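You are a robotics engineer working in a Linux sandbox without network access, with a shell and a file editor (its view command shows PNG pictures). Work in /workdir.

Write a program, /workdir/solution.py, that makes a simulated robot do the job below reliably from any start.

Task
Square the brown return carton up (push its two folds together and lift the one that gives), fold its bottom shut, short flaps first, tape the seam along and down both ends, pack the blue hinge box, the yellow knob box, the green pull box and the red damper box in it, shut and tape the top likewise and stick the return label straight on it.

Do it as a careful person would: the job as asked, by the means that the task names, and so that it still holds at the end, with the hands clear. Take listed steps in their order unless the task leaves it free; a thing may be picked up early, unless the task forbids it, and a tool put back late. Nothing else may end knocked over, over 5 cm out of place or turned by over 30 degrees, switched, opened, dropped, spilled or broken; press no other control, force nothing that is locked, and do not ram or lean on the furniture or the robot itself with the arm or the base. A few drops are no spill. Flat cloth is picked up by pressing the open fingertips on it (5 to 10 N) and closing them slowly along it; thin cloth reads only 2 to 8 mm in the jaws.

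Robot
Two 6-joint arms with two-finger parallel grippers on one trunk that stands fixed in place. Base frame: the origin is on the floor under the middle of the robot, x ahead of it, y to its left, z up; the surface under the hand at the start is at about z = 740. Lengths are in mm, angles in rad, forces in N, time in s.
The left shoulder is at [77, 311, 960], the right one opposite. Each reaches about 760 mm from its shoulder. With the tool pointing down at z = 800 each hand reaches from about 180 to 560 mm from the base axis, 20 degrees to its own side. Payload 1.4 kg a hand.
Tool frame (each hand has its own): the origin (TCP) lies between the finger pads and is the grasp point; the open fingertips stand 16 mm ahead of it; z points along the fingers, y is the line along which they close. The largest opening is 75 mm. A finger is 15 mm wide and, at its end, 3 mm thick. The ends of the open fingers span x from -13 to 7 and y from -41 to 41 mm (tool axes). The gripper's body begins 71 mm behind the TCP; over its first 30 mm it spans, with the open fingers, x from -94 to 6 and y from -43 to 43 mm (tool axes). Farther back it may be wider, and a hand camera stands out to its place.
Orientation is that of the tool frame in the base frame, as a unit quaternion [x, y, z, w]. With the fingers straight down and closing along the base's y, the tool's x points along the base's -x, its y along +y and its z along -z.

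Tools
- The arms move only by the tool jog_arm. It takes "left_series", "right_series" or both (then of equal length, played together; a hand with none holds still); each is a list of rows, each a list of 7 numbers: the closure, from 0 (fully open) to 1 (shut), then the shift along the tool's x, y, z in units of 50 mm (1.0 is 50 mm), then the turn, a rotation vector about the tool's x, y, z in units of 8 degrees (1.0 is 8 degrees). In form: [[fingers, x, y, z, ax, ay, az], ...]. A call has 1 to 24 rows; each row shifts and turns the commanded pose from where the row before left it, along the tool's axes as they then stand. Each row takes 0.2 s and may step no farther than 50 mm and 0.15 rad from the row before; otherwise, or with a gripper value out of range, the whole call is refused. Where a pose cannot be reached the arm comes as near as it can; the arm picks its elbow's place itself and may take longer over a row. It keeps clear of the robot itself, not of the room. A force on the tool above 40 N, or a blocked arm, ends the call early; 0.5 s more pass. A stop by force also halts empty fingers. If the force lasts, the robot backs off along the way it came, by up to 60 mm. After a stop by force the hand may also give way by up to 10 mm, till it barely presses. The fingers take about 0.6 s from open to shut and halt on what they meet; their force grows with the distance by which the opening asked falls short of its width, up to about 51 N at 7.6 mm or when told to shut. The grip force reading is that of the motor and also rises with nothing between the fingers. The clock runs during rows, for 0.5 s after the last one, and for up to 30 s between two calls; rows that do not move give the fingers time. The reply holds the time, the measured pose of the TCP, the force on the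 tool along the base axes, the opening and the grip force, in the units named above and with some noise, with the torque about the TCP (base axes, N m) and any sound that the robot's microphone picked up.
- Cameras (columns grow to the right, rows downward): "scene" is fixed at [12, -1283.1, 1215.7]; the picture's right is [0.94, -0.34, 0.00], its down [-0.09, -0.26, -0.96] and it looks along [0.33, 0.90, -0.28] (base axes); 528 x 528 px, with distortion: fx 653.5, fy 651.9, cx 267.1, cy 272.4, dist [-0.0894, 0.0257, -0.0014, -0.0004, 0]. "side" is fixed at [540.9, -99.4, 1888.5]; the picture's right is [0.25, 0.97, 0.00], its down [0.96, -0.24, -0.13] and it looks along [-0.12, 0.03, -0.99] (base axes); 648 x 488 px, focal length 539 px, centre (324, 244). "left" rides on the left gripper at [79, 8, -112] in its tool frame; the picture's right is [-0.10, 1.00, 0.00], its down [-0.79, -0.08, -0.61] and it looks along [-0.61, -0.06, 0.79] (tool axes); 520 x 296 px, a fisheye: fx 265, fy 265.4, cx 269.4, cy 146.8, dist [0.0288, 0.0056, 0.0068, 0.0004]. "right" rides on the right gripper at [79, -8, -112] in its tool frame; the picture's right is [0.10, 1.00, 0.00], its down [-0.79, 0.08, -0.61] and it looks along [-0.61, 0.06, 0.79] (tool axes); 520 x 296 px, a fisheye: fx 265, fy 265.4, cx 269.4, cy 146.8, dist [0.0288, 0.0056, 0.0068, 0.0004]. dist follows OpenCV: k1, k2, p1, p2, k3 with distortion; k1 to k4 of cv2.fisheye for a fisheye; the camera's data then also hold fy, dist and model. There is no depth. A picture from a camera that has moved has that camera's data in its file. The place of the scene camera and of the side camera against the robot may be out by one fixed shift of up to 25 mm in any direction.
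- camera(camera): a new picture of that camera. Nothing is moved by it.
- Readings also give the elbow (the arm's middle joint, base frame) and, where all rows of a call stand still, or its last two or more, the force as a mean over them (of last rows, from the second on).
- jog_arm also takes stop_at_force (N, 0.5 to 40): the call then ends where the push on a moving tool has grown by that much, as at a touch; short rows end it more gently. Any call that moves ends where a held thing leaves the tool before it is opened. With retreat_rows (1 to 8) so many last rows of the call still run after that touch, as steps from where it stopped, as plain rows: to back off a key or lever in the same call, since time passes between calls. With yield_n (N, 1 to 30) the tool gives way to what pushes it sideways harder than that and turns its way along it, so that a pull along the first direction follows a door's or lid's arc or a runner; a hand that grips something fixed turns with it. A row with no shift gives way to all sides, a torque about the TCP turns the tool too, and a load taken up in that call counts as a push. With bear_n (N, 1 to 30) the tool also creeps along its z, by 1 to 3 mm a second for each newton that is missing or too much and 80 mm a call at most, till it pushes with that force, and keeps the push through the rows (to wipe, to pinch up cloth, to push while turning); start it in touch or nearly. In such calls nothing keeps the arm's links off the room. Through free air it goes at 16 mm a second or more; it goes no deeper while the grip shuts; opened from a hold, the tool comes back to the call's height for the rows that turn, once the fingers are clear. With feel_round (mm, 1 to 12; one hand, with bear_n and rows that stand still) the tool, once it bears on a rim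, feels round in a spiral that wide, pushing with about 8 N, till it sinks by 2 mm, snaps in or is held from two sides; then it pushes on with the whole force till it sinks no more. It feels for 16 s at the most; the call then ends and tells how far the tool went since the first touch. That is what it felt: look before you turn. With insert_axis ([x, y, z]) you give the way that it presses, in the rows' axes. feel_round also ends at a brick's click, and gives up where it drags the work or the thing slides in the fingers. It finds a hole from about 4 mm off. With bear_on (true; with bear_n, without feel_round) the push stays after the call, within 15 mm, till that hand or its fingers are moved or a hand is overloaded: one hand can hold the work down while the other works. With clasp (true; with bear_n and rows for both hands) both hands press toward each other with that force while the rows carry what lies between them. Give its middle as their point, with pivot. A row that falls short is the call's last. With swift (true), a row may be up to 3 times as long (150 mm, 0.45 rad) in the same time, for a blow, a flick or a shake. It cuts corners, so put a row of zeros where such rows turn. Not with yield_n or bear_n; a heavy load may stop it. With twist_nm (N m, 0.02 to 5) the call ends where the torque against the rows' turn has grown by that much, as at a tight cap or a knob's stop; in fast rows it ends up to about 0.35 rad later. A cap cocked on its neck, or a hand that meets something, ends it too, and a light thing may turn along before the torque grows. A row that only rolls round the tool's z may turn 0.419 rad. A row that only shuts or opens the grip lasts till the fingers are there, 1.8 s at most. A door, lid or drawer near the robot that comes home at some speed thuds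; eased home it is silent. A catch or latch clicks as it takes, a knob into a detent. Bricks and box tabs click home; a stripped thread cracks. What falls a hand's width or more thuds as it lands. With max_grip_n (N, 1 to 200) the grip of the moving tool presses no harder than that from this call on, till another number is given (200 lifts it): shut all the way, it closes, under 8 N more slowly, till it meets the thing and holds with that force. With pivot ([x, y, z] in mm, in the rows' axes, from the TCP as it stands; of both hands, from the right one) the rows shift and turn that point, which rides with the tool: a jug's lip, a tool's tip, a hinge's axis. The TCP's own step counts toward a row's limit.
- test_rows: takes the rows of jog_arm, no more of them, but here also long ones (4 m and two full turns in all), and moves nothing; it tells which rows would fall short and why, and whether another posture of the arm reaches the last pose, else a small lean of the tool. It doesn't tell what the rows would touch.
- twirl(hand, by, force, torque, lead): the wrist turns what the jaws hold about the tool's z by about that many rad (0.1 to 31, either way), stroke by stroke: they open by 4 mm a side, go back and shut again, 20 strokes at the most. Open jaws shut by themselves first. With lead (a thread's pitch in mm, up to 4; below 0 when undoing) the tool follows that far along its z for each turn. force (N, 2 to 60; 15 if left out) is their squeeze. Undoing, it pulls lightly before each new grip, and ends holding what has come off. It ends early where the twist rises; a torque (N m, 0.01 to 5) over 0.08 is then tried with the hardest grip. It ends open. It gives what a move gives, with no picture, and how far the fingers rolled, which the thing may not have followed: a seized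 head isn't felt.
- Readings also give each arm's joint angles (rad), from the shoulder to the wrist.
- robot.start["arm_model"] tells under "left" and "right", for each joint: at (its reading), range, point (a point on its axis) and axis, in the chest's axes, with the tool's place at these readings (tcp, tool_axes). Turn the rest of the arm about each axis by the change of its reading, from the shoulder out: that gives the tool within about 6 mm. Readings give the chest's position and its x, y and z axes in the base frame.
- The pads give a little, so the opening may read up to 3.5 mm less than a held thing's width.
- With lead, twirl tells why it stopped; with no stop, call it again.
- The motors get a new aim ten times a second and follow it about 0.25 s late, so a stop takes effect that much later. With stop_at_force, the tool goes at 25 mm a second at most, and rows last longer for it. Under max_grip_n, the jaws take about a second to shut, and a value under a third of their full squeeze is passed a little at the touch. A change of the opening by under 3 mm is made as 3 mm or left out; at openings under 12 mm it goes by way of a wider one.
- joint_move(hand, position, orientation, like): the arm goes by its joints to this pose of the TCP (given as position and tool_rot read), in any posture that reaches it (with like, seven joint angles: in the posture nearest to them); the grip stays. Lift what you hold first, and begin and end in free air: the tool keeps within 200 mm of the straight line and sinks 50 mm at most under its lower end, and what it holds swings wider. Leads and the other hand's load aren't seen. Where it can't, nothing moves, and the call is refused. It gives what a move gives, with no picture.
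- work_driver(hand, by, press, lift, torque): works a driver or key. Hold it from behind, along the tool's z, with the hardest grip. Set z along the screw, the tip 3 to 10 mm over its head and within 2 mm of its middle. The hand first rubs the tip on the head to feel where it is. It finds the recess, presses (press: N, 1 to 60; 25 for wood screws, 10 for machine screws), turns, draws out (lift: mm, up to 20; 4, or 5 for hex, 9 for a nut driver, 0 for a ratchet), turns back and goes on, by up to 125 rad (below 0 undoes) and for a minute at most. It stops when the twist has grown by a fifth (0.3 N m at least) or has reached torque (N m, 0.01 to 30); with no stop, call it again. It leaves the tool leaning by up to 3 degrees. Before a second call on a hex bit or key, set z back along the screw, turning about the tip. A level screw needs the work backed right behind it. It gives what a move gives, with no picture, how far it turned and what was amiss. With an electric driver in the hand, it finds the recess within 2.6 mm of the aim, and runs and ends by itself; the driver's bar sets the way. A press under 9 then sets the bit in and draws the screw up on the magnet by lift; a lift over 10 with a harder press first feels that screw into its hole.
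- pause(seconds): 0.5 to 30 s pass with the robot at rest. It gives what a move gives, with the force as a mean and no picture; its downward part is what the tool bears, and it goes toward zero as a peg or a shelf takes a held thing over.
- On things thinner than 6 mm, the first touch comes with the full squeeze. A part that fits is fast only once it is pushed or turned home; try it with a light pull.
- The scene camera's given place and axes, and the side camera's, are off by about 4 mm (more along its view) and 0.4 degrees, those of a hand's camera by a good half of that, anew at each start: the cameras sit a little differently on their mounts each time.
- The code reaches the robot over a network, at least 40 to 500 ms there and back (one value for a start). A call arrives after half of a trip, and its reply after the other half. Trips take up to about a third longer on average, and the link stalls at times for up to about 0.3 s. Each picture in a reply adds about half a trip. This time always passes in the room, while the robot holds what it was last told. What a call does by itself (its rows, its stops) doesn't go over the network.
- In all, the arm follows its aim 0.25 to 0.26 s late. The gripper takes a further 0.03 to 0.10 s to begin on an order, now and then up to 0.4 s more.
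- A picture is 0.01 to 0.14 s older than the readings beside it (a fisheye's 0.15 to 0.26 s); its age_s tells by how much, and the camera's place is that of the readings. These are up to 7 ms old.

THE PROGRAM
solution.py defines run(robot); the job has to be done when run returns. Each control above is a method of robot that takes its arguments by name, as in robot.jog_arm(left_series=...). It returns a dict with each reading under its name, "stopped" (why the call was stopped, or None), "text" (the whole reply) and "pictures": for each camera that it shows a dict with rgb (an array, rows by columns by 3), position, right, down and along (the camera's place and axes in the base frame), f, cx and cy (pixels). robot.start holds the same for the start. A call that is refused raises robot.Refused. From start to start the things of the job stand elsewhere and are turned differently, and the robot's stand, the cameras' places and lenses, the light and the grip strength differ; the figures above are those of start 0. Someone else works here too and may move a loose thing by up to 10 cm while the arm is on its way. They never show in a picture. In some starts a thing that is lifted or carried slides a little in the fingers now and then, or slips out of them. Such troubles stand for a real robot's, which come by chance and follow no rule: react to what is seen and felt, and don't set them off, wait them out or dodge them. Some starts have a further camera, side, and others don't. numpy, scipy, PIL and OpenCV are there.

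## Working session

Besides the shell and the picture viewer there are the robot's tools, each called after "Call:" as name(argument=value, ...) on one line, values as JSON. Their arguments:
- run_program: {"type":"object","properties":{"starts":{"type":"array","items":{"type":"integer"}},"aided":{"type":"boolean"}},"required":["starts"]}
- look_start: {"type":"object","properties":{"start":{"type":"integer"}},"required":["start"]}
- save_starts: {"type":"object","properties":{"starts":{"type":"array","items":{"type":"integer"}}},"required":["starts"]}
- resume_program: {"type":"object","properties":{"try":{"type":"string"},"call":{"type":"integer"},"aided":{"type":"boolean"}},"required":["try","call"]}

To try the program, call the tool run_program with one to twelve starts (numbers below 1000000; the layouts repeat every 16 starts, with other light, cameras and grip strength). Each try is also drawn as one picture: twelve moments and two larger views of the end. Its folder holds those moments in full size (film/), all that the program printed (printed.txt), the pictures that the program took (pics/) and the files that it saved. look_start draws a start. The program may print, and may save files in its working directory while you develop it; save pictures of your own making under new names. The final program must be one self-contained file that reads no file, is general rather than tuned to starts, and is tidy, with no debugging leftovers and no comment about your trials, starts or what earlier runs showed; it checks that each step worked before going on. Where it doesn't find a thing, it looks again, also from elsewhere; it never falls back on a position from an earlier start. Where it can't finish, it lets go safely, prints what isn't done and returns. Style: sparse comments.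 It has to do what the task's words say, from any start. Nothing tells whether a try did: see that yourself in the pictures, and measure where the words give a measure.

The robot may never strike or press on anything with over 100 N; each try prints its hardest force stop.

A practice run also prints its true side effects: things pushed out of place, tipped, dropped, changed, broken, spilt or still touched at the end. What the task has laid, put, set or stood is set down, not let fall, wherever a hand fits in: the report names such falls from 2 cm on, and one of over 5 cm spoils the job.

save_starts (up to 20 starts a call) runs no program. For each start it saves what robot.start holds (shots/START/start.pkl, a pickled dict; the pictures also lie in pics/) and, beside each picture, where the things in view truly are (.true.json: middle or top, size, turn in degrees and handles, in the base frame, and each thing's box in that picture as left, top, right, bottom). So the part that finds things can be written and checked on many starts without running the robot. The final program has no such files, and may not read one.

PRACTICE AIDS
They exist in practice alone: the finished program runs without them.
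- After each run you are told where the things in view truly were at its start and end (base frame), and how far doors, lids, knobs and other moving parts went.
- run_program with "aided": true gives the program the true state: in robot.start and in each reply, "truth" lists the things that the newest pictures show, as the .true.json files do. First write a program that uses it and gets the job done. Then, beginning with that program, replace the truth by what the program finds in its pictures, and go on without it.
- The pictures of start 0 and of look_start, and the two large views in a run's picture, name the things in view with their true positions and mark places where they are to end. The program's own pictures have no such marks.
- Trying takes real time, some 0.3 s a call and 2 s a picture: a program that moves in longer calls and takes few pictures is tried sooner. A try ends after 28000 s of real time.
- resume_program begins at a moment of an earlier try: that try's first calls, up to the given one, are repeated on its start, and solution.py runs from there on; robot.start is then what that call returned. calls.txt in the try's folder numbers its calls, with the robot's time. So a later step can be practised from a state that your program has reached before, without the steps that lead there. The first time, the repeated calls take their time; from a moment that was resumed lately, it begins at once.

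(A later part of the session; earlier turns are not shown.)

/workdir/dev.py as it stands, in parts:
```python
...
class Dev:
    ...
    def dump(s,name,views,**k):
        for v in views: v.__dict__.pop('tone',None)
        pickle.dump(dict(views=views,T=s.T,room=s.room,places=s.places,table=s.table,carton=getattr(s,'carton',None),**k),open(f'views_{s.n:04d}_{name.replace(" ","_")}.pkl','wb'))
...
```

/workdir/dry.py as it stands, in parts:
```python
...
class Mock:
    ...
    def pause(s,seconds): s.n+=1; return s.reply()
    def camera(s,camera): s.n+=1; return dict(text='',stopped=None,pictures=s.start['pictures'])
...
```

Call:
resume_program(try="114_start72", call=791, aided=true)

```text
start 72: the program ran to its end; ended at 1395 s after 2 calls; force stops 0; side effects: rc pulls is still touched; return carton right top is still touched; rc knobs is still touched; picture: runs/116_start72/film.png
truly, at the start (base frame, mm): brown return carton middle [334.0, 90.0, 742.0], turned -95.0 degrees; blue hinge box middle [233.0, 290.0, 759.0], turned 31.0 degrees; brown return carton inside top [289.0, 93.0, 818.0], turned -95.0 degrees; yellow knob box middle [366.0, 355.0, 759.0], turned 124.0 degrees; green pull box middle [541.0, 288.0, 755.0], turned 21.0 degrees; red damper box middle [639.0, 393.0, 754.0], turned -53.0 degrees; return label middle [466.0, -446.0, 815.0], turned -100.0 degrees; brown return carton back bottom flap middle [233.0, -52.0, 751.0], turned to 0.0 degrees (shut 90.0, open 0.0); brown return carton back wall middle [321.0, -60.0, 751.0], turned to 178.0 degrees (shut 90.0, open 0.0); brown return carton front bottom flap middle [245.0, 97.0, 742.0], turned to 0.0 degrees (shut 90.0, open 0.0); brown return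 carton back top flap middle [410.0, -67.0, 751.0], turned to 0.0 degrees (shut 90.0, open 0.0); brown return carton left bottom flap middle [252.0, 132.0, 748.0], turned to 0.0 degrees (shut 90.0, open 0.0); brown return carton left wall middle [337.0, 125.0, 748.0], turned to 2.0 degrees (shut 90.0, open 0.0); brown return carton front top flap middle [422.0, 82.0, 742.0], turned to 0.0 degrees (shut 90.0, open 0.0); brown return carton left top flap middle [421.0, 117.0, 748.0], turned to 0.0 degrees (shut 90.0, open 0.0); red tape gun middle [411.0, -288.0, 769.0], turned -2.0 degrees
truly, at the end (base frame, mm): brown return carton middle [488.0, 44.0, 792.0], turned -82.0 degrees; blue hinge box middle [443.0, 49.0, 766.0], turned -82.0 degrees; brown return carton inside top [412.0, 33.0, 748.0], turned -82.0 degrees; yellow knob box middle [451.0, 52.0, 804.0], turned -82.0 degrees; green pull box middle [378.0, 79.0, 812.0], turned -86.0 degrees; red damper box middle [443.0, 402.0, 754.0], turned 14.0 degrees; return label middle [466.0, -446.0, 815.0], turned -100.0 degrees; brown return carton back bottom flap middle [373.0, 30.0, 742.0], turned to 90.3 degrees (shut 90.0, open 0.0); brown return carton back wall middle [335.0, 24.0, 792.0], turned to 89.2 degrees (shut 90.0, open 0.0); brown return carton front bottom flap middle [450.0, 39.0, 742.0], turned to 90.3 degrees (shut 90.0, open 0.0); brown return carton left bottom flap middle [400.0, 107.0, 746.0], turned to 90.0 degrees (shut 90.0, open 0.0); brown return carton right bottom flap middle [423.0, -39.0, 746.0], turned to 90.0 degrees (shut 90.0, open 0.0); brown return carton left wall middle [395.0, 145.0, 792.0], turned to 90.8 degrees (shut 90.0, open 0.0); brown return carton back top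 flap middle [336.0, 24.0, 881.0], turned to 1.1 degrees (shut 90.0, open 0.0); brown return carton right wall middle [428.0, -76.0, 792.0], turned to 90.8 degrees (shut 90.0, open 0.0); brown return carton front top flap middle [488.0, 44.0, 881.0], turned to -0.9 degrees (shut 90.0, open 0.0)
truly, parts that move: brown return carton back bottom flap turns from 90 (shut) to 0 (open) degrees: 0 at the start, -11 to 90.6 on the way, 90.3 at the end; brown return carton back wall turns from 90 (shut) to 0 (open) degrees: 178 at the start, 45.3 to 178 on the way, 89.2 at the end; brown return carton front bottom flap turns from 90 (shut) to 0 (open) degrees: 0 at the start, -1.1 to 90.6 on the way, 90.3 at the end; brown return carton back top flap turns from 90 (shut) to 0 (open) degrees: 0 at the start, -0.3 to 3.8 on the way, 1.1 at the end; brown return carton left bottom flap turns from 90 (shut) to 0 (open) degrees: 0 at the start, 0 to 154 on the way, 90 at the end; brown return carton left wall turns from 90 (shut) to 0 (open) degrees: 2 at the start, 2 to 134.7 on the way, 90.8 at the end; brown return carton front top flap turns from 90 (shut) to 0 (open) degrees: 0 at the start, -8.7 to 7.9 on the way, -0.9 at the end; brown return carton left top flap turns from 90 (shut) to 0 (open) degrees: 0 at the start, -4.1 to 0 on the way, -1.5 at the end
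clock: 1394.5
left_position: [382.3, 45.3, 780.2]
left_tool_rot: [0.632, 0.772, -0.048, -0.046]
left_wrist_force: [-1.6, 0.1, 1.2]
left_torque: [-0.05, -0.09, 0.04]
left_opening: 39.2
left_gripper_force: 13.5
left_joint angles: [0.696, 0.944, 0.0, 1.26, 1.028, 1.473, -0.681]
left_elbow: [238.9, 149.9, 1114.8]
right_position: [263.0, -457.2, 976.0]
right_tool_rot: [0.334, 0.935, -0.029, 0.114]
right_wrist_force: [1.1, -0.8, -0.6]
right_torque: [-0.02, 0.0, 0.02]
right_opening: 74.5
right_gripper_force: 0.0
right_joint angles: [-0.674, -0.108, 0.0, 1.93, 1.086, 1.552, 0.014]
right_elbow: [52.9, -295.0, 1222.1]
left joints allow a turn about the tool's z of: [1.396, -2.793]
the left forearm leant on something, up to 4 N
chest position: [-0.3, 0.0, 960.1]
chest axes: [[1.0, 0.0, 0.0001], [0.0, 1.0, 0.0], [-0.0001, 0.0, 1.0]]
left {'name': 'brown return carton', 'centre': [488.0, 44.0, 792.0], 'size': [220.0, 101.0, 4.0], 'yaw': -82.0, 'tilt': 90, 'foot_top_z': [742.0, 843.0]}
left {'name': 'blue hinge box', 'centre': [443.0, 49.0, 766.0], 'size': [100.0, 55.0, 38.0], 'yaw': -82.0, 'tilt': 0, 'foot_top_z': [747.0, 785.0]}
left {'name': 'yellow knob box', 'centre': [451.0, 52.0, 804.0], 'size': [75.0, 50.0, 38.0], 'yaw': -82.0, 'tilt': 0, 'foot_top_z': [785.0, 823.0]}
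left {'name': 'green pull box', 'centre': [377.0, 80.0, 812.0], 'size': [125.0, 40.0, 30.0], 'yaw': -86.0, 'tilt': 41, 'foot_top_z': [759.0, 865.0]}
left {'name': 'red damper box', 'centre': [443.0, 402.0, 754.0], 'size': [70.0, 45.0, 28.0], 'yaw': 14.0, 'tilt': 0, 'foot_top_z': [740.0, 768.0]}
scene {'name': 'brown return carton', 'centre': [488.0, 44.0, 792.0], 'size': [220.0, 101.0, 4.0], 'yaw': -82.0, 'tilt': 90, 'foot_top_z': [742.0, 843.0]}
scene {'name': 'blue hinge box', 'centre': [443.0, 49.0, 766.0], 'size': [100.0, 55.0, 38.0], 'yaw': -82.0, 'tilt': 0, 'foot_top_z': [747.0, 785.0]}
scene {'name': 'yellow knob box', 'centre': [451.0, 52.0, 804.0], 'size': [75.0, 50.0, 38.0], 'yaw': -82.0, 'tilt': 0, 'foot_top_z': [785.0, 823.0]}
scene {'name': 'green pull box', 'centre': [378.0, 79.0, 812.0], 'size': [125.0, 40.0, 30.0], 'yaw': -86.0, 'tilt': 41, 'foot_top_z': [759.0, 865.0]}
scene {'name': 'red damper box', 'centre': [443.0, 402.0, 754.0], 'size': [70.0, 45.0, 28.0], 'yaw': 14.0, 'tilt': 0, 'foot_top_z': [740.0, 768.0]}
```

```bash
cd /workdir; cp final.py solution.py; ls runs | tail -2
```

```text
115_start72
116_start72
```

```bash
cd /workdir; wc -l src/*.py; cat src/d_sight.py src/e_things.py
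```

```text
   176 src/a_geom.py
   171 src/b_arm.py
   193 src/c_rig.py
   269 src/d_sight.py
   107 src/e_things.py
   314 src/g_eyes.py
   373 src/h_job.py
   254 src/i_tape.py
   192 src/j_pack.py
   113 src/k_label.py
    86 src/m_work.py
  2248 total


# ---------------------------------------------------------------- the hand cameras

TONES = vec([1 / 3, 1, 0], [1 / 3, -1, 1], [1 / 3, 0, -1])
FINGER = vec((9, -3, 20), (9, 6, 20), (-12, -3, 20), (9, -3, -75), (9, 29, -55), (9, 27, -78), (-45, -3, -40), (-45, 27, -60))
RACK = vec(*product((-25, 14), (-42, 0, 42), (-72, -105)))


class View:
    """A hand camera's picture; the arm's calibration tells where it was taken from."""

    def __init__(self, arm, other, picture):
        self.arm, self.rgb, self.cast = arm, picture['rgb'], NONE
        self.focal, self.centre = vec(picture['f'], picture['fy']), vec(picture['cx'], picture['cy'])
        angles = np.linspace(0, 1.4, 300)
        self.fisheye = angles, angles * (1 + angles[:, None] ** vec(2, 4, 6, 8) @ picture['dist'])
        axes = Rotation.from_matrix(np.c_[picture['right'], picture['down'], picture['along']]).as_matrix()
        self.mount = Place(arm.told.local(picture['position']), arm.told.R.T @ axes)
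        chain, tool = arm.chain(arm.q), arm.pose
        self.q, self.slack = arm.q - arm.offset, (tool.p - chain.p, chain.R.T @ tool.R)
        self.locate()
        self.free = self.past_arms = np.ones(self.rgb.shape[:2], np.uint8)
        for body in (arm, other):
            balls = zip(*body.body(body.q, 1 - body.opening / OPENING))
            for ball, radius in (pair for i, pair in enumerate(balls) if body is other or i not in FINGERS):
                way = norm(ball - self.eye.p)
                if way > radius + 8 and self.eye.local(ball)[2] > .2 * way:
                    cv2.circle(self.free, self.project(ball).astype(int).tolist(),
                               int(1.1 * self.focal[0] * np.arcsin(radius / way)), 0, -1)
        for part in (RACK, *[(FINGER + arm.opening / 2 * Y) * (1, side, 1) for side in (-1, 1)]):
            cv2.fillConvexPoly(self.free, cv2.convexHull(self.project(tool(part)).astype(np.int32)), 0)

    def locate(self):
        p, R = self.arm.chain(self.q + self.arm.offset)[:2]
        tool = Place(p + self.slack[0], R @ self.slack[1])
        self.eye = Place(tool(self.mount.p + self.arm.mount[:3]), tool.R @ spin(self.arm.mount[3:]) @ self.mount.R)

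    def hide(self, blocks):
        self.free = self.past_arms.copy()
        for middle, half in blocks:
            points = middle(RIMS @ solid(-half, half)).reshape(-1, 3)
            points = points[unit(self.eye.local(points))[:, 2] > .2]
            if len(points):
                cv2.fillConvexPoly(self.free, cv2.convexHull(self.project(points).astype(np.int32)), 0)

    @cached_property
    def tone(self):
        """Logarithms of brightness, red over green and green over blue."""
        return (np.log(cv2.GaussianBlur(self.rgb + np.float32(12), (0, 0), .6)) @ TONES).astype(np.float32)

    def sample(self, image, pixels):
        """The image's values at the pixels, and whether these are in plain view."""
        pixels = pixels.astype(np.float32)
        return cv2.remap(image, pixels, None, cv2.INTER_LINEAR), cv2.remap(self.free, pixels, None, cv2.INTER_NEAREST) > 0

    def sees(self, point):
        return self.sample(self.free, self.project(point)[None, None])[1].item()

    def bent(self):
        angles, radii = self.fisheye
        return angles, radii * (1 + self.arm.optics[0] + self.arm.optics[1] * angles ** 2)

    def project(self, points):
        d = self.eye.local(points)
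        radius = np.interp(np.arctan2(norm(d[..., :2], axis=-1), d[..., 2]), *self.bent())
        return unit(d[..., :2]) * radius[..., None] * self.focal + self.centre + self.arm.optics[2:]

    def rays(self, pixels):
        u = (pixels - self.centre - self.arm.optics[2:]) / self.focal
        angle = np.interp(norm(u, axis=-1), *self.bent()[::-1])[..., None]
        return np.concatenate([unit(u) * np.sin(angle), np.cos(angle)], -1) @ self.eye.R.T


def match(views):
    """Features of all views in one list, and pairs of them that look alike."""
    sift, pixels, looks, pairs = cv2.SIFT_create(900, contrastThreshold=.02, enable_precise_upscale=True), [], [], []
    for view in views:
        keys, d = sift.detectAndCompute(cv2.cvtColor(view.rgb, cv2.COLOR_RGB2GRAY), view.free)
        pixels.append(np.reshape([key.pt for key in keys], (-1, 2)))
        looks.append(np.sqrt(d / d.sum(1, keepdims=True)) if len(keys) > 8 else None)
    first = np.cumsum([0] + [len(p) for p in pixels])
    for i, j in combinations([i for i, d in enumerate(looks) if d is not None], 2):
        unlike = 1 - looks[i] @ looks[j].T
        best, rows = np.argpartition(unlike, 1, axis=1)[:, :2], np.arange(len(unlike))
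        good = (unlike[rows, best[:, 0]] < .6 * unlike[rows, best[:, 1]]) & (unlike.argmin(0)[best[:, 0]] == rows)
        if good.sum() >= 8:
            pairs += list(np.c_[first[i] + rows[good], first[j] + best[good, 0]])
    return pixels, np.reshape(pairs, (-1, 2))


FAULTS = np.r_[rad([.7, .35, .3, 3, 2, 2.2]), [2.2] * 3, [.004] * 3, .005, .005, 2, 2, .0035, .0035, 10, 6, 6]
JITTER = rad(vec(.12, .05, .05, .06, .08, .05))


def calibrate(arms, views):
    """Finds the faults of joints, cameras and shoulders for which the views agree; gives the points they agree on."""
    pixels, pairs = match(views)
    owner, size = np.repeat(np.arange(len(views)), [len(p) for p in pixels]), len(FAULTS)
    share = np.c_[np.kron([[view.arm is arm for arm in arms] for view in views], np.diag(FAULTS)),
                  np.kron(np.eye(len(views)), np.eye(size, 6) * JITTER)]
    columns = (owner[pairs][..., None] * size + np.arange(size)).ravel()

    def lines(faults):
        found = []
        for view, own, spots in zip(views, faults.reshape(-1, size), pixels):
            view.arm.tune(own)
            view.locate()
            found.append(np.stack(np.broadcast_arrays(view.eye.p, view.rays(spots))))
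        return np.hstack(found)[:, pairs.T].swapaxes(0, 1)

    def error(a, b):
        across = np.cross(a[0] - b[0], a[1])
        return 265 * (across * b[1]).sum(1) / np.hypot(norm(across, axis=1), norm(np.cross(a[0] - b[0], b[1]), axis=1))

    x = np.zeros(share.shape[1])
    for scale in (25, 15, 8, 4, 2, 1, .7, .7):
        a, b = lines(share @ x)
        e = error(a, b)
        moved = [lines(share @ x + np.tile(d, len(views))) for d in np.diag(FAULTS) / 1000]
        slope = (np.array([(error(c, b), error(a, d)) for c, d in moved]).T - e[:, None, None]) * 1000 / FAULTS
        slope = csr_matrix((slope.ravel(), columns, np.arange(len(e) + 1) * 2 * size), (len(e), len(share)))
        for _ in range(4):
            weighed = slope.T.multiply(1 / ((1 + (e / scale) ** 2) * .7 * scale) ** 2).tocsr()
            step = np.linalg.solve(share.T @ (weighed @ slope) @ share + np.eye(len(x)), share.T @ (weighed @ e) + x)
            x, e = x - step, e - slope @ (share @ step)
    a, b = lines(share @ x)
    for arm, own in zip(arms, x[:2 * size].reshape(2, -1)):
        arm.tune(own * FAULTS)
    normal = np.cross(a[1], b[1])
    way = (np.cross(b[0] - a[0], b[1]) * normal).sum(1) / ((normal ** 2).sum(1) + 1e-9)
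    return (a[0] + way[:, None] * a[1])[(np.abs(error(a, b)) < .7) & (norm(normal, axis=1) > .25)]


# Shapes are stacks of plates, each given by a corner and its two neighbours.

STEPS = (np.arange(6) + .5) / 6
CORNERS = vec([1, 0, 0], [0, 1, 0], [-1, 1, 1], [0, 0, 1])
SIDES = np.roll(CORNERS, -1, 0) - CORNERS
RIMS = (CORNERS[:, None] + STEPS[:, None] * SIDES[:, None]).reshape(-1, 3)


def plate(corner, u, v):
    return vec(*corner) + vec(NONE, u, v)


def solid(low, high):
    size = np.diag(np.subtract(high, low))
    return np.array([plate(corner, way * size[i - 1], way * size[i - 2]) for corner, way in ((low, 1), (high, -1))
                     for i in range(3)])


def depth(eye, rays, plates):
    """How far each ray runs until it meets a plate."""
    u, v = plates[:, 1] - plates[:, 0], plates[:, 2] - plates[:, 0]
    into = np.linalg.inv(np.stack([u, v, np.cross(u, v)], 1))
    start, way = (eye - plates[:, 0])[:, None] @ into, rays @ into
    run = -start[..., 2] / (way[..., 2] + 1e-18)
    inside = (np.abs(start + run[..., None] * way - .5)[..., :2].max(-1) <= .5) & (run > 0)
    return np.where(inside, run, np.inf).min(0)


class Edges:
    """The contrast that the views show across the outline of shape(x), by the offset from it in pixels."""

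    def __init__(self, views, shape, x, contrast, offsets, creases=0):
        plates = shape(x)
        points = (RIMS @ np.array([plates] + [shape(x + .1 * d) for d in np.eye(len(x))])).reshape(len(x) + 1, -1, 3)
        along = np.repeat(SIDES @ plates, len(STEPS), 1).reshape(-1, 3)
        found = [(0 * offsets[None], 0 * x[None], vec(.3), [True])]
        for view in views:
            eye, pixels = view.eye.p, view.project(points)
            normal = unit(view.project(points[0] + .01 * along) - pixels[0])[:, ::-1] * (1, -1)
            before, after = (depth(eye, view.rays(pixels[0] + side * normal), plates) for side in (-1, 1))
            sign, way = np.isfinite(before) * 1. - np.isfinite(after), norm(points[0] - eye, axis=1)
            inner = (sign == 0) & (np.minimum(before, after) > way - 8) & (creases > 0)
            use = ((sign != 0) | inner) & view.sample(view.free, pixels[:1])[1][0]
            if not use.any():
                continue
            (a, a_seen), (b, b_seen) = (view.sample(view.tone, pixels[0, use, None] + (offsets[:, None] + side)
                                                    * normal[use, None]) for side in (-1, 1))
            outline = np.tanh(np.maximum(sign[use, None] * ((a - b) @ contrast), 0))
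            crease = creases * np.tanh(5 * np.abs(a - b)[..., 0])
            found.append((np.where(inner[use, None], crease, outline) * a_seen * b_seen,
                          (10 * (pixels[1:] - pixels[0]) * normal).sum(-1).T[use],
                          np.minimum(norm(along[use], axis=1) / way[use], .25), sign[use] != 0))
        self.offsets = offsets
        self.strength, self.slope, self.weight, self.outer = map(np.concatenate, zip(*found))

    def scores(self, changes, blur):
        smooth = cv2.blur(self.strength, (blur, 1))
        at = np.interp(changes @ self.slope.T, self.offsets, np.arange(len(self.offsets))).round().astype(int)
        return smooth[np.arange(len(smooth)), at] @ self.weight / self.weight.sum()

    def draw(self, change, stray, spread, widths):
        """Draws the change on to the nearest edges, in ever narrower windows."""
        for width in widths:
            off = self.offsets - (self.slope @ change)[:, None]
            pull = self.strength ** 2 * np.exp(-.5 * (off / width) ** 2)
            weighed = self.slope.T * (8 * self.weight * pull.max(1) / width)
            change = change + np.linalg.solve(weighed @ self.slope + np.diag(spread ** -2.), weighed @ (
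                (pull * off).sum(1) / (pull.sum(1) + 1e-9)) - (stray + change) / spread ** 2)
        return change


def fit(views, shape, starts, spread, contrast, **options):
    """The x near one of the starts that lays shape(x) on the views' edges, and the share of its outline that shows."""
    spread = vec(*spread)
    grid = vec(*product(*[np.linspace(-s, s, n) for s, n in zip(spread, (13, 13, 9))]))
    grid = np.pad(grid, ((0, 0), (0, len(spread) - 3)))

    def rough(start):
        scores = Edges(views, shape, start, contrast, np.arange(-50., 51), **options).scores(grid, 5)
        return scores.max(), start + grid[scores.argmax()]

    def fine(x):
        mean = x
        for widths in ((5, 5, 4, 4, 3, 3), (3, 2.5, 2, 2, 2, 2), (2, 1.5, 1.5, 1.5, 1.5, 1.5)):
            edges = Edges(views, shape, x, contrast, np.arange(-12, 12.1, .5), **options)
            x = x + edges.draw(0 * x, x - mean, spread, widths)
        edges = Edges(views, shape, x, contrast, vec(-1, 0, 1), **options)
        return np.average(edges.strength.max(1), weights=edges.weight * edges.outer), x

    best = sorted((rough(vec(*start)) for start in starts), key=lambda found: -found[0])[:3]
    return max((fine(x) for _, x in best), key=lambda found: found[0])[::-1]


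GRID = np.stack(np.mgrid[60:1100:4, -860:860:4, :1], -1)[:, :, 0].astype(float)


def mosaic(views, z, likeness):
    """A map of likeness(tone) at height z over the table."""
    points, total, weights = GRID + (TABLE + z) * Z, 0, 1e-3
    for view in views:
        values, seen = view.sample(likeness(view.tone - view.cast).astype(np.float32), view.project(points))
        way = view.eye.p - points
        weight = seen * (way[..., 2] * 400 / (way ** 2).sum(-1)) ** 3
        total, weights = total + weight * values, weights + weight
    return (total / weights).astype(np.float32)


def whiten(views):
    """Gives each view the tone that the bare table has in it."""
    points = GRID[60:190:3, 100:340:3] + TABLE * Z
    tones = np.ma.masked_invalid([np.where(seen[..., None], tone, np.nan)
                                  for tone, seen in (view.sample(view.tone, view.project(points)) for view in views)])
    tones, casts = tones.reshape(len(views), -1, 3), np.zeros((len(views), 1, 3))
    for _ in range(3):
        common = np.ma.median(tones - casts, 0)
        bare = (common[:, 0] > np.ma.median(common[:, 0])).filled(False)
        casts = np.ma.median((tones - common)[:, bare], 1, keepdims=True).filled(0)
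    for view, cast in zip(views, casts[:, 0] + np.ma.median(common[bare], 0).filled(0)):
        view.cast = cast


def spotted(chart, plates, yaws):
    """The likeliest places of the shape on a map: for each, x, y and yaw at all yaws, the best first, and a score."""
    size, scores = int(norm(plates[..., :2], axis=-1).max() / 3) + 14, []
    for yaw in yaws:
        stamp = np.zeros((2 * size + 1,) * 2, np.float32)
        for corners in CORNERS @ place(0, 0, 0, yaw)(plates):
            cv2.fillConvexPoly(stamp, (corners[:, 1::-1] / 4 + size).round().astype(np.int32), 1)
        scores.append(cv2.filter2D(chart, -1, stamp - cv2.GaussianBlur(stamp, (0, 0), 4), borderType=cv2.BORDER_CONSTANT))
    scores, points = np.reshape(scores, (len(yaws), -1)), GRID.reshape(-1, 3)[:, :2]
    while True:
        near = norm(points - points[scores.max(0).argmax()], axis=1) < 60
        starts = np.c_[points[near][scores[:, near].argmax(1)], yaws]
        yield starts[np.argsort(-scores[:, near].max(1))], max(scores.max(), 1e-6)
        scores[:, near] = -np.inf


# ---------------------------------------------------------------- the things

CARD, FLAP, WALL = 3.5, 76, 101
HALF_W, HALF_L, LEGS, BASE = 78.5, 113.5, FLAP + WALL, WALL + CARD
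BOXES = {'green': vec(125, 40, 30), 'blue': vec(100, 55, 38), 'red': vec(70, 45, 28), 'yellow': vec(75, 50, 38)}
FAR, LEFT, NEAR, RIGHT = 0, 90, 180, 270
ROLLER, ROLLER_RADIUS, GUN_WEIGHT, GUN_HEIGHT = vec(141, -50, 0), 12, 5.2, TABLE + 29
GUN_BALLS = vec(*[(x, -17, 0, 22) for x in (-135, -105, -75, -45, -20)], (37, 9, 0, 56), (95, -20, -3, 27),
                (118, -30, 0, 26), (141, -50, -14, 17), (141, -50, 14, 17))


def like(tone, weights):
    return lambda t: np.exp(-(t - tone) ** 2 @ vec(*weights))


def hue(u, v):
    def likeness(t):
        strength = np.clip(4 * (t[..., 1:] @ (u, v) - 1.5 * np.abs(t[..., 1:] @ (v, -u)) - .08), 0, 1)
        return strength * np.clip(2 * t[..., 0] + 3.2, 0, 1) ** 2
    return likeness


def disc(centre, radius, thickness=0):
    half = vec(radius * cos(15), radius * sin(15), thickness / 2)
    strip = solid(-half, half)[[0, 2, 3, 5] if thickness else [2]]
    return np.vstack([place(*centre, yaw)(strip) for yaw in range(0, 180, 30)])


def border(size, width):
    return np.array([plate(s * size / 2, -s * size[i] * np.eye(3)[i], -s * width * np.eye(3)[1 - i])
                     for i, s in product((0, 1), (-1, 1))])


# A thing's shape in its own frame, that frame's height, and how it shows on a map and at its edges.
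Look = namedtuple('Look', 'plates z stamp level likeness contrast yaws tries')


def box_look(size, u, v):
    u, v = unit(vec(u, v))
    return Look(solid(-size / 2, size / 2), size[2] / 2, border(size, 4), size[2], hue(u, v), vec(0, u, v) * 5,
                range(0, 180, 15), 12)


FLAT = np.vstack([solid((-111, -123, 4), (35, 123, 9.5)), solid((45, -126.5, 8), (261, 126.5, 12)),
                  solid((-111, -126.5, 0), (110, 126.5, 3.5)), solid((110, -123, 2), (261, 123, 7))])
RED_PARTS = np.vstack([solid((-150, -26.7, -14), (-24, -8.4, 15.4)), disc((37, 9.2, 24), 37)])
LABEL_WHITE = plate((-38, -57, 0), 76 * X, 95.6 * Y)[None]
BROWN, ON_WOOD = like((-.32, .11, .2), (15, 150, 80)), vec(-2, 3, 3)
LOOKS = {'gun': Look(RED_PARTS, 29, RED_PARTS, 50, hue(.97, -.24), vec(0, 3, -3), range(0, 360, 5), 3),
         'carton': Look(FLAT, 0, FLAT[:12], 8, BROWN, ON_WOOD, range(0, 360, 3), 10),
         'feeder': Look(solid((-57.4, -49.2, 0), (59.4, 56.8, 73)), 0, border(vec(124, 124, 0), 18), 70,
                        lambda t: np.clip(-2 * t[..., 0] - 1.2, 0, 1) * (t[..., 1] < .05), vec(-1.5, -1, -1),
                        range(-130, -45, 10), 9),
         'green': box_look(BOXES['green'], -1, .5), 'blue': box_look(BOXES['blue'], -.67, -.75),
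         'red': box_look(BOXES['red'], 1, -.25), 'yellow': box_look(BOXES['yellow'], .03, 1.1)}
UPTURNED = LOOKS['gun']._replace(plates=np.vstack([solid((-150, -26.7, -24), (-72, -8.4, 6)), disc((37, 9, -5), 54, 48)]),
                                 level=35, contrast=vec(0, 4, 0), tries=5)


def flap(rim, side, angle):
    """The frame on a flap's hinge: x is its outward normal, z runs to its edge."""
    R = rim.R @ turn(Z, side)
    return Place(rim.p + R @ (vec(HALF_L - CARD, 0, -CARD) if side % 180 else vec(HALF_W - CARD, 0, 0)),
                 R @ turn(Y, -angle))


# How the opened carton may be found: the height to its upper hinges, likely angles of the flaps there, likely shears.
Stance = namedtuple('Stance', 'height lying shorts longs shears', defaults=(False, (0,), (0,), (0,)))
SHUT = False, (90,), (90,)
SPRUNG = Stance(LEGS, True, shears=(0, -20, -38, -54, -68, -80))


def shell(x, height, lying):
    """The squared carton's plates; x holds x, y, yaw, its shear and the angles of its upper flaps."""
    plates = [plate((-HALF_W, -HALF_L, 0), 2 * HALF_W * X, 2 * HALF_L * Y)] if height == BASE else []
    for side, angle in zip((FAR, LEFT, NEAR, RIGHT), x[4:]):
        out, half = (HALF_L, HALF_W) if side % 180 else (HALF_W, HALF_L)
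        plates.append(place(0, 0, 0, side)(plate((out, -half, 0), 2 * half * Y, height * Z)))
        plates.append(flap(place(0, 0, height), side, angle)(plate((CARD, 4 - half, 0), 2 * (half - 4) * Y, FLAP * Z)))
    plates = np.array(plates) @ vec([cos(x[3]), sin(x[3]), 0], Y, Z)
    if lying:
        plates = plates @ turn(Y, 90) + vec((height + FLAP) / 2, 0, HALF_W * cos(x[3]))
    return place(x[0], x[1], TABLE, x[2])(plates)


class GunGrip:
    """A grip on the handle of the lying gun, with the camera toward its nose or its tail."""

    def __init__(self, along, lean, to_nose):
        self.tool = Place(vec(along, -17, -7), down(180 * to_nose, lean))
        self.roller = self.tool.local(ROLLER)
        self.load = GUN_WEIGHT, self.tool.local(vec(-6, -10, 0)), np.c_[self.tool.local(GUN_BALLS[:, :3]), GUN_BALLS[:, 3]]

    def on(self, gun):
        return Aim(gun(self.tool.p), gun.R @ self.tool.R)

    def rolling(self, top, y, z, steep, facing=0, force=0):
        """The roller at y, z over the seam; it presses down, or to the right as facing grows."""
        R = top.R @ turn(Z, -90) @ turn(Y, steep) @ turn(X, 90) @ self.tool.R
        return Aim(top(0, y, z), R, self.roller, top.R @ vec(0, -sin(facing), -cos(facing)) * force)


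TAPING = GunGrip(-56, 4, True)
```

```bash
cd /workdir; cat src/g_eyes.py src/m_work.py
```

```text
class Eyes(Rig):
    """Finds the things and keeps track of them."""

    doubted = NONE

    def rest(self, *arms):
        for arm in arms:
            aim = Aim(vec(270, 460 * arm.sign, 980), down(35 * arm.sign, 15))
            if norm(arm.pose.p - aim.point) > 30:
                self.travel(arm, aim)

    def look(self, arm):
        self.wait(.5)
        return View(arm, self.other(arm), self.call('camera', camera=arm.name)['pictures'][arm.name])

    def outlooks(self, arm, target, near, far, closure, steep=0):
        """Some comfortable aims from which the camera sees target, looking down at least so steeply."""
        aims = (arm.gaze(target, way, down(heading(target - arm.base) + yaw, lean, side))
                for way, yaw, lean, side in self.random.uniform((near, -75, -25, -35), (far, 75, 55, 35), (400, 4)))
        aims = (aim for aim in aims if -aim.R[2] @ unit(aim.at - arm.lens) > sin(steep))
        aims = (aim for aim in aims if self.ease(arm, [aim], closure, partner=None) > 20 and self.freedom(arm, aim) > 0)
        return list(islice(aims, 12))

    def tour(self, arm, aims, closure):
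        views = []
        while aims:
            self.travel(arm, aims.pop(np.argmin([norm(arm.joints(aim) - arm.q) for aim in aims])), closure)
            views.append(self.look(arm))
        return views

    def sweep(self, arm, rounds):
        """Views of the arm's side of the table, from postures that differ as much as they can."""
        aims, postures = [], [arm.q]
        for x, y in [*product((330, 520, 720), (-40, 250, 520))] * rounds:
            options = self.outlooks(arm, vec(x, y * arm.sign, TABLE + 30), 280, 480, 1)
            if options:
                aims.append(max(options, key=lambda aim: norm(arm.joints(aim) - postures, axis=1).min()))
                postures.append(arm.joints(aims[-1]))
        views = self.tour(arm, aims, 1)
        self.rest(arm)
        return views

    def circle(self, arm, target, count, near=260, far=380, steep=0):
        """Views of target from directions that differ as much as they can."""
        options = self.outlooks(arm, target, near, far, 0, steep)
        ways, picked = np.array([aim.R @ unit(aim.at - arm.lens) for aim in options]), []
        for _ in options[:count]:
            picked.append(cdist(ways, np.vstack([ways[picked], ways.mean(0)])).min(1).argmax())
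        return self.tour(arm, [options[i] for i in picked], 0)

    def each(self, arms, gather):
        views = []
        for arm in arms:
            if len(arms) > 1:
                self.rest(self.other(arm))
            views += gather(arm)
        return views

    def inside_table(self, points):
        return -distance(points * (1, 1, 0), self.table.block((-340, -600, -2000), (340, 600, 2000)))

    def blocks(self, *skip):
        return [block for name, blocks in self.room.items() if name not in ('table', 'robot', *skip) for block in blocks]

    def enter(self, name, spot):
        self.places[name] = spot
        if name in BOXES:
            corners = [(-BOXES[name] / 2, BOXES[name] / 2)]
        else:
            corners = {'carton': [((-112, -128, 0), (262, 128, 12))], 'feeder': [((-60, -84, 0), (60, 58, 77))],
                       'gun': [((-153, -29, -29), (-15, -5, 20)), ((-18, -46, -29), (92, 63, 29)),
                               ((92, -62, -29), (153, 0, 29))]}[name]
        self.room[name] = [spot.block(*pair) for pair in corners]

    def showing(self, views, name, middle):
        """The best views of the thing's middle, with what stands in front of it masked."""
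        def shows(view):
            foot = view.eye.p * (1, 1, 0) + middle * Z
            view.hide([b for b in self.blocks(name, 'unseen', 'work') if distance(foot, b) < norm(foot - middle) - 30])
            return view.sees(middle)

        views = sorted(views, key=lambda view: norm(view.eye.p - middle) ** 2 / max((view.eye.p - middle)[2], 1))
        return list(islice(filter(shows, views), 12)) or views

    def refine(self, views, name, starts, rise=1, side=1):
        """The thing's place near one of the starts, and how well it fits; side -1 is for the upturned gun."""
        look = LOOKS[name] if side > 0 else UPTURNED

        def spot(x, lift=1):
            return Place(vec(x[0], x[1], TABLE + look.z + lift * x[3]), turn(Z, x[2]) * (1, side, 1))

        def best(starts):
            return fit(views, lambda x: spot(x)(look.plates), [(*start, 0) for start in starts], (15, 15, 10, rise), look.contrast)

        views = self.showing(views, name, vec(*starts[0][:2], TABLE + 20))
        x, quality = best(starts)
        if name == 'carton' and self.slots(views, spot(x), 110) > self.slots(views, spot(x), 40) + .1:
            x, quality = best([(*spot(x)(150, 0, 0)[:2], x[2] + 180)])
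        return spot(x, rise > 1), quality

    @staticmethod
    def slots(views, flat, x):
        """How dark a line runs there between the flaps; only this tells the flat carton from itself turned about."""
        points = flat(np.stack(np.meshgrid(x + np.r_[-24, -14:15:2, 24], np.r_[-115:-55:10, 65:125:10], 9), -1)[:, :, 0])
        depths = [0]
        for view in views:
            tone, seen = view.sample(view.tone, view.project(points))
            light = tone[seen.all(1), :, 0]
            depths += list(light[:, [0, -1]].min(1) - light.min(1))
        return np.percentile(depths, 70)

    def search(self, views, name, rise=1, odds=lambda points: 1, side=1):
        """Tries the likeliest places on the table's map, and more of them while none fits well."""
        look, found = LOOKS[name] if side > 0 else UPTURNED, []
        for view in views:
            view.hide(self.blocks(name, 'unseen', 'work') + self.room['robot'][:1])
        overhang = 150 if name == 'gun' else 20
        chart = mosaic(views, look.level, look.likeness) * (self.inside_table(GRID) > -overhang) * odds(GRID)
        for starts, score in islice(spotted(chart, look.stamp * (1, side, 1), look.yaws), 10):
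            spot, quality = self.refine(views, name, starts[:look.tries], rise, side)
            found.append((spot, quality * odds(spot.p) * (self.inside_table(spot.p) > 8 - overhang / 7), score))
            if len(found) > 2 and max(f[1] for f in found) > .45:
                break
        return max(found, key=lambda f: f[1] * f[2] ** .5)[:2]

    def judge(self, views, name, stray):
        """The thing's place, given that it has hardly strayed farther than that. A gun may lie upside down."""
        def odds(points):
            return 1 / (1 + (norm((points - old.p)[..., :2], axis=-1) / stray) ** 4)

        whiten(views)
        old = self.places[name]
        found = [self.search(views, name, odds=odds), self.refine(views, name, [(*old.p[:2], old.yaw)])]
        if name == 'gun' and max(quality for _, quality in found) < .5:
            spot, quality = self.search(views, name, odds=odds, side=-1)
            found.append((spot, 1.3 * quality))  # its side plate hides part of the outline
        return max(found, key=lambda option: option[1])

    def find(self, name, *arms):
        """Looks at the thing from near by, and from farther round if it does not show."""
        look = LOOKS[name]
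        middle = self.places[name]((look.plates.min((0, 1)) + look.plates.max((0, 1))) / 2)
        for stray, gather in ((220, lambda arm: self.circle(arm, middle, 4 // len(arms))),
                              (300, lambda arm: self.circle(arm, middle, 5, 380, 480)), (900, lambda arm: self.sweep(arm, 1))):
            self.views = self.each(arms, gather)
            spot, quality = self.judge(self.views, name, stray)
            self.report(name, self.views, spot, quality)
            if quality > .4:
                self.enter(name, spot)
                return spot
        raise Trouble(f'the {name} is not to be seen')

    def check_stayed(self, name, *arms):
        """Checks in the hands' present pictures that the thing lies where it was found, unless that was found twice."""
        old, views = self.places[name], [self.look(arm) for arm in arms]
        spot, quality = self.refine(views, name, [(*old.p[:2], old.yaw)])
        self.report(name + ' hover', views, spot, quality)
        if quality > .4 and norm(spot.p - old.p) < 10:
            return spot
        if norm(old.p - self.doubted) > 6:
            self.doubted = old.p
            raise Miss(f'the {name} has moved')
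        return old

    def handle(self, arm, name, work):
        """Does the work, and begins it anew whenever the thing is missed or slips away."""
        for _ in range(6):
            try:
                return work()
            except Miss as miss:
                self.note('MISS', miss)
                if name not in self.room:
                    old = self.places[name]
                    self.enter(name, Place(vec(*arm.pose(arm.centre)[:2], old.p[2]), old.R))
                arm.hold()
                self.grip(arm, 0)
                lifted = arm.aim.push(NONE).by(max(TABLE + 110 - arm.aim.point[2], 0) * Z)
                self.go(arm, choose([arm.tipped(lifted, a) for a in (0, 10, 20)], arm.reach, 18, -np.inf, 'to draw back'), step=20)
        raise Trouble(f'the {name} cannot be kept in the hand')

    def find_card(self, points):
        """The instruction card is the plane that most of the high points lie in."""
        points = points[(points[:, 2] > TABLE + 85) & (self.inside_table(points) > -60)]
        for width in (60, 25, 12, 8):
            middle = np.median(points, 0)
            normal = np.linalg.eigh(np.cov(points.T))[1][:, 0]
            points = points[np.abs((points - middle) @ normal) < width]
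        card = Place(middle, frame(normal * np.sign(normal[0]), Z))
        low, high = np.percentile(card.local(points), (.5, 99.5), axis=0)
        self.room['card'] = [card.block((low[0] - 130, low[1] - 40, -3), (high[0] + 25, high[1] + 40, 150))]

    def survey(self):
        """Calibrates the arms and finds everything on the table."""
        floor = place(0, 0, TABLE)
        self.room = {'robot': self.room['robot'], 'table': self.room['table'],
                     'unseen': [floor.block((160, -900, 0), (1200, 900, 110)), floor.block((560, -900, 0), (1200, 900, 320))]}
        self.rest(self.right, self.left)
        views = self.sweep(self.left, 2) + self.sweep(self.right, 2)
        self.take_stock(views)
        self.dump("survey", views)

    def take_stock(self, views):
        points = calibrate(self.arms, views)
        whiten(views)
        wood = mosaic(views, 0, like(NONE, (30, 150, 150)))
        x, y, yaw = next(spotted(wood, plate((-340, -600, 0), 680 * X, 1200 * Y)[None], range(-15, 16)))[0][0]
        self.table, self.places, self.qualities = place(x, y, 0, yaw), {}, []
        low = np.mean([TABLE + LOOKS[name].z - self.search(views, name, 6)[0].p[2] for name in ('gun', 'carton')])
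        self.level(views, place(0, 0, low))
        self.find_card(points + low * Z)
        for name in LOOKS:
            spot, quality = self.search(views, name, 3)
            self.qualities.append(quality)
            if quality < .35:
                raise Trouble(f'the {name} is not to be seen')
            self.enter(name, spot)
        feet = np.array([spot.p - LOOKS[name].z * Z for name, spot in self.places.items()])
        middle = feet.mean(0)
        slope = np.linalg.lstsq(np.vstack([(feet - middle)[:, :2], 100 * np.eye(2)]), np.r_[(feet - middle)[:, 2], 0, 0], rcond=None)[0]
        R = spin(vec(-slope[1], slope[0], 0))
        self.level(views, Place(vec(*middle[:2], TABLE) - R @ middle, R))
        for name, spot in self.places.items():
            self.enter(name, self.refine(views, name, [(*spot.p[:2], spot.yaw)])[0])
        del self.room['unseen']

    def level(self, views, change):
        for view in views:
            view.eye = Place(change(view.eye.p), change.R @ view.eye.R)
        for arm in self.arms:
            arm.tune(np.r_[arm.faults[:16], rotvec(change.R @ arm.seat.R)[:2], change(arm.seat.p) - arm.base])
            arm.aim, arm.aim_q = Aim(*arm.pose), arm.q

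    def carton_lies(self, lying, length, shear=0):
        self.carton = lying
        x, y = (length + FLAP) / 2, HALF_L + HALF_W * abs(sin(shear))
        self.room['carton'] = [lying.block((-x, -y, 0), (x, y, 2 * HALF_W * cos(shear)))]

    def carton_stands(self, spot, height, flaps):
        self.carton = spot
        self.room['carton'] = [spot.block((-HALF_W, -HALF_L, 0), (HALF_W, HALF_L, height + flaps))]

    def fit_shell(self, views, stance):
        """The squared carton's x, y, yaw, shear and flap angles, and how well they fit."""
        old, (height, lying, shorts, longs, shears) = self.carton, stance
        views = self.showing(views, 'carton', old(0, 0, 80 if lying else height - 40))

        def best(starts):
            return fit(views, lambda x: shell(x, height, lying), starts, (30, 30, 9, 4, 8, 8, 8, 8), ON_WOOD, creases=.6)

        for yaws in ((0,), (0, -18, 18, -36, 36)):
            x = best([(*old(x, y, 0)[:2], old.yaw + yaw, shear, *(longs[0], shorts[0]) * 2)
                      for x, y, yaw, shear in product(range(-100, 101, 50), range(-100, 101, 50), yaws, shears)])[0]
            x, quality = best([(*x[:4], *angles) for angles in product(longs, shorts, repeat=2)])
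            if quality > .58:
                break
        return x, quality

    def find_carton(self, *stances):
        """Looks at the squared carton from both sides and takes the stance that fits best."""
        middle = self.carton(0, 0, 80 if stances[0].lying else stances[0].height - 40)
        for count, near, steep, enough in ((3, 370, 40, .52), (4, 400, 30, .48), (5, 320, 20, .44)):
            self.views = self.each(self.arms, lambda arm: self.circle(arm, middle, count, near, near + 110, steep))
            x, quality, stance = max(((*self.fit_shell(self.views, s), s) for s in stances), key=lambda found: found[1])
            self.report_shell(self.views, x, quality, *stance[:4])
            if quality > enough:
                break
        else:
            raise Trouble('the carton is not to be seen')
        self.stance, self.shear, self.longs, self.shorts = stance, x[3], x[4::2], x[5::2]
        if stance.lying:
            self.carton_lies(place(x[0], x[1], TABLE, x[2]), stance.height, x[3])
        else:
            self.carton_stands(place(x[0], x[1], TABLE, x[2]), stance.height, FLAP * cos(x[4:].min()) + 4)

    def rim(self, height):
        return Place(self.carton(0, 0, height), self.carton.R)

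    def tape_shown(self, height):
        """The share of the seam and of either end on which the last views show tape."""
        top, shares = self.rim(height + CARD), []
        for normal, start, end in ((Z, -105 * Y, 105 * Y), *[(s * Y, vec(0, s * HALF_L, -10), vec(0, s * HALF_L, -36)) for s in (-1, 1)]):
            points = top(np.linspace(start, end, 20)[:, None] + np.outer((-58, -8, 8, 58), X))
            shown, covered = np.zeros((2, len(points)), bool)
            for view in self.views:
                tone, seen = view.sample(view.tone, view.project(points))
                orange, seen = tone @ (0, 1, 1), seen.all(1) & (unit(view.eye.p - points[:, 0]) @ top.R @ normal > .25)
                shown |= seen
                covered |= seen & (orange[:, 1:3].min(1) - orange[:, ::3].mean(1) > .14)
            shares.append((covered | ~shown).mean())
        self.note('tape', I(100 * vec(*shares)))
        return min(shares)

    def box_inside(self, name, view):
        """Whether the box's colour shows in the carton; the brightest spots there count as white."""
        tone, seen = view.sample(view.tone, view.project(self.carton(np.stack(np.mgrid[-68:69, -104:105, 50:51], -1)[:, :, 0])))
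        tone = tone[seen]
        area = LOOKS[name].likeness(tone - tone[tone[:, 0] >= np.percentile(tone[:, 0], 96)].mean(0)).sum()
        self.note('inside', name, round(area))
        return area > 230

    def find_label(self, views, spot, droop=0):
        """The label's place near spot, or None."""
        def label(x):
            return Place(vec(x[0], x[1], x[3]), turn(Z, x[2]) @ turn(X, -x[4]) @ turn(Y, x[5]))

        for view in views:
            view.hide([])
        starts = [(*spot.p[:2], spot.yaw + yaw, spot.p[2], droop, 0) for yaw in (0, -15, 15)]
        spread = 20, 20, 9, *((6, 6, 3) if droop else (1.5, .5, .5))
        x, quality = fit(views, lambda x: label(x)(LABEL_WHITE), starts, spread, vec(2, -1, -2))
        self.report_label(views, x, quality)
        return label(x) if quality > .4 else None

    # the whole job

    def steps(self):
        """Each step's name, its work and, unless the work checks itself, a test of the result."""
        def closing(end, height):
            return [(f'fold the {end} short flaps', lambda: self.fold_short(height), lambda: self.shorts.min() > 35),
                    (f'fold the {end} long flaps', lambda: self.fold_long(height), lambda: self.longs.min() > 45),
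                    (f'tape the {end}', lambda: self.tape(height),
                     lambda: self.stance == Stance(height, *SHUT) and self.tape_shown(height) > .75)]

        return [('find the things', self.survey),
                ('lay the tape gun ready', self.park_gun),
                ('square the carton', lambda: self.handle(self.left, 'carton', self.square),
                 lambda: self.stance and abs(self.shear) < 15),
                ('stand it bottom up', lambda: self.stand_up(LEGS, self.tape_spot), lambda: not self.stance.lying),
                *closing('bottom', LEGS),
                ('lay the boxes ready', lambda: self.make_room(PACK_SPOT.block((-100, -130, 0), (100, 170, 1)), True)),
                ('tip the carton over', self.tip_over, lambda: self.stance.lying),
                ('stand it on its bottom', lambda: self.stand_up(BASE, PACK_SPOT), lambda: not self.stance.lying),
                *[(f'pack the {name} box', partial(self.pack, name)) for name in SLOTS],
                *closing('top', BASE),
                ('slide the carton aside', self.last_stand),
                ('put the tape gun back', self.return_gun),
                ('stick the label on', self.stick_label),
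                ('take the hands away', lambda: self.rest(*self.arms))]

    def let_go(self):
        """Sets down what the hands hold and draws them clear."""
        for arm in self.arms:
            with suppress(Trouble):
                if arm.adrift:
                    arm.rebase()
                    self.resync(arm)
                if not arm.weight or arm.opening < 3:
                    arm.hold()
                    self.grip(arm, min(arm.closure, max(1 - (arm.opening + 15) / OPENING, 0)))
                ways = [arm.aim.push(NONE).back(back).by(up * Z) for back, up in ((50, 15), (25, 45), (0, 70))]
                self.go(arm, choose(ways, lambda aim: self.ease(arm, [aim], None, ['carton'], None), 10, -20, 'to draw back'), step=12)
        if self.right.weight:
            with suppress(Trouble):
                self.travel(self.left, ALOFT)
        for arm in self.arms:
            with suppress(Trouble):
                if arm.weight:
                    self.put_back()
        for arm in self.arms[::-1]:
            with suppress(Trouble):
                self.rest(arm)

    def attempt(self, work, done=None):
        for _ in range(4):
            reason = 'the result does not hold'
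            try:
                work()
                if done is None:
                    return
            except (Trouble, ValueError, IndexError) as trouble:
                self.note('TROUBLE', trouble, [f.name for f in __import__('traceback').extract_tb(trouble.__traceback__)][1:7])
                reason = trouble
                self.let_go()
                if self.stance:
                    self.find_carton(self.stance)
            if done and done():
                return
            self.note('AGAIN', reason)
        raise Trouble(reason)

    def work(self):
        steps = self.steps()
        for i, (_, *step) in enumerate(steps):
            try:
                self.attempt(*step)
            except Exception as trouble:
                print(f'Stopped: {trouble}. Not done: {", ".join(step[0] for step in steps[i:])}.')
                self.stance = None
                with suppress(Trouble):
                    if self.gun_home and norm(self.places['gun'].p - self.gun_home.p) > 20:
                        self.attempt(self.return_gun)
                self.let_go()
                return
        print('The carton is packed, taped and labelled.')


def run(robot):
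    Job(robot).work()
```

View /workdir/runs/116_start72/film.png

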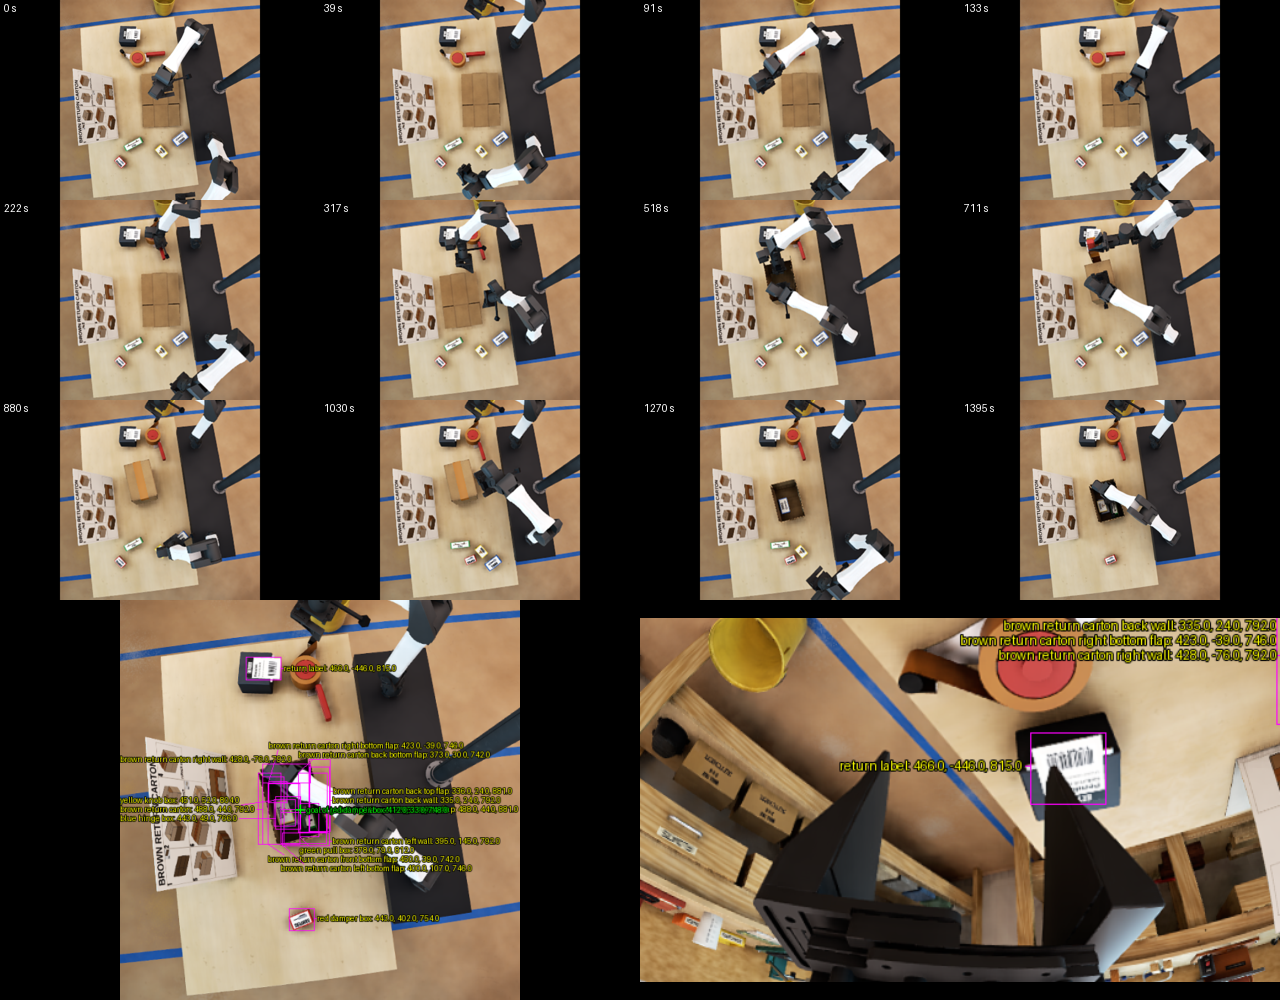

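```bash
cd /workdir; cat > stub_probe.py <<'E'
import pickle
def run(robot):
    print(robot.start['text'][:260])
    robot.pause(seconds=.5)
    r = robot.camera(camera='left')
    pickle.dump(r, open('probe.pkl', 'wb'))
    for t in r.get('truth', []):
        if 'green' in str(t.get('name', '')):
            print(t)
E
cp stub_probe.py solution.py
```

```text
(no output)
```

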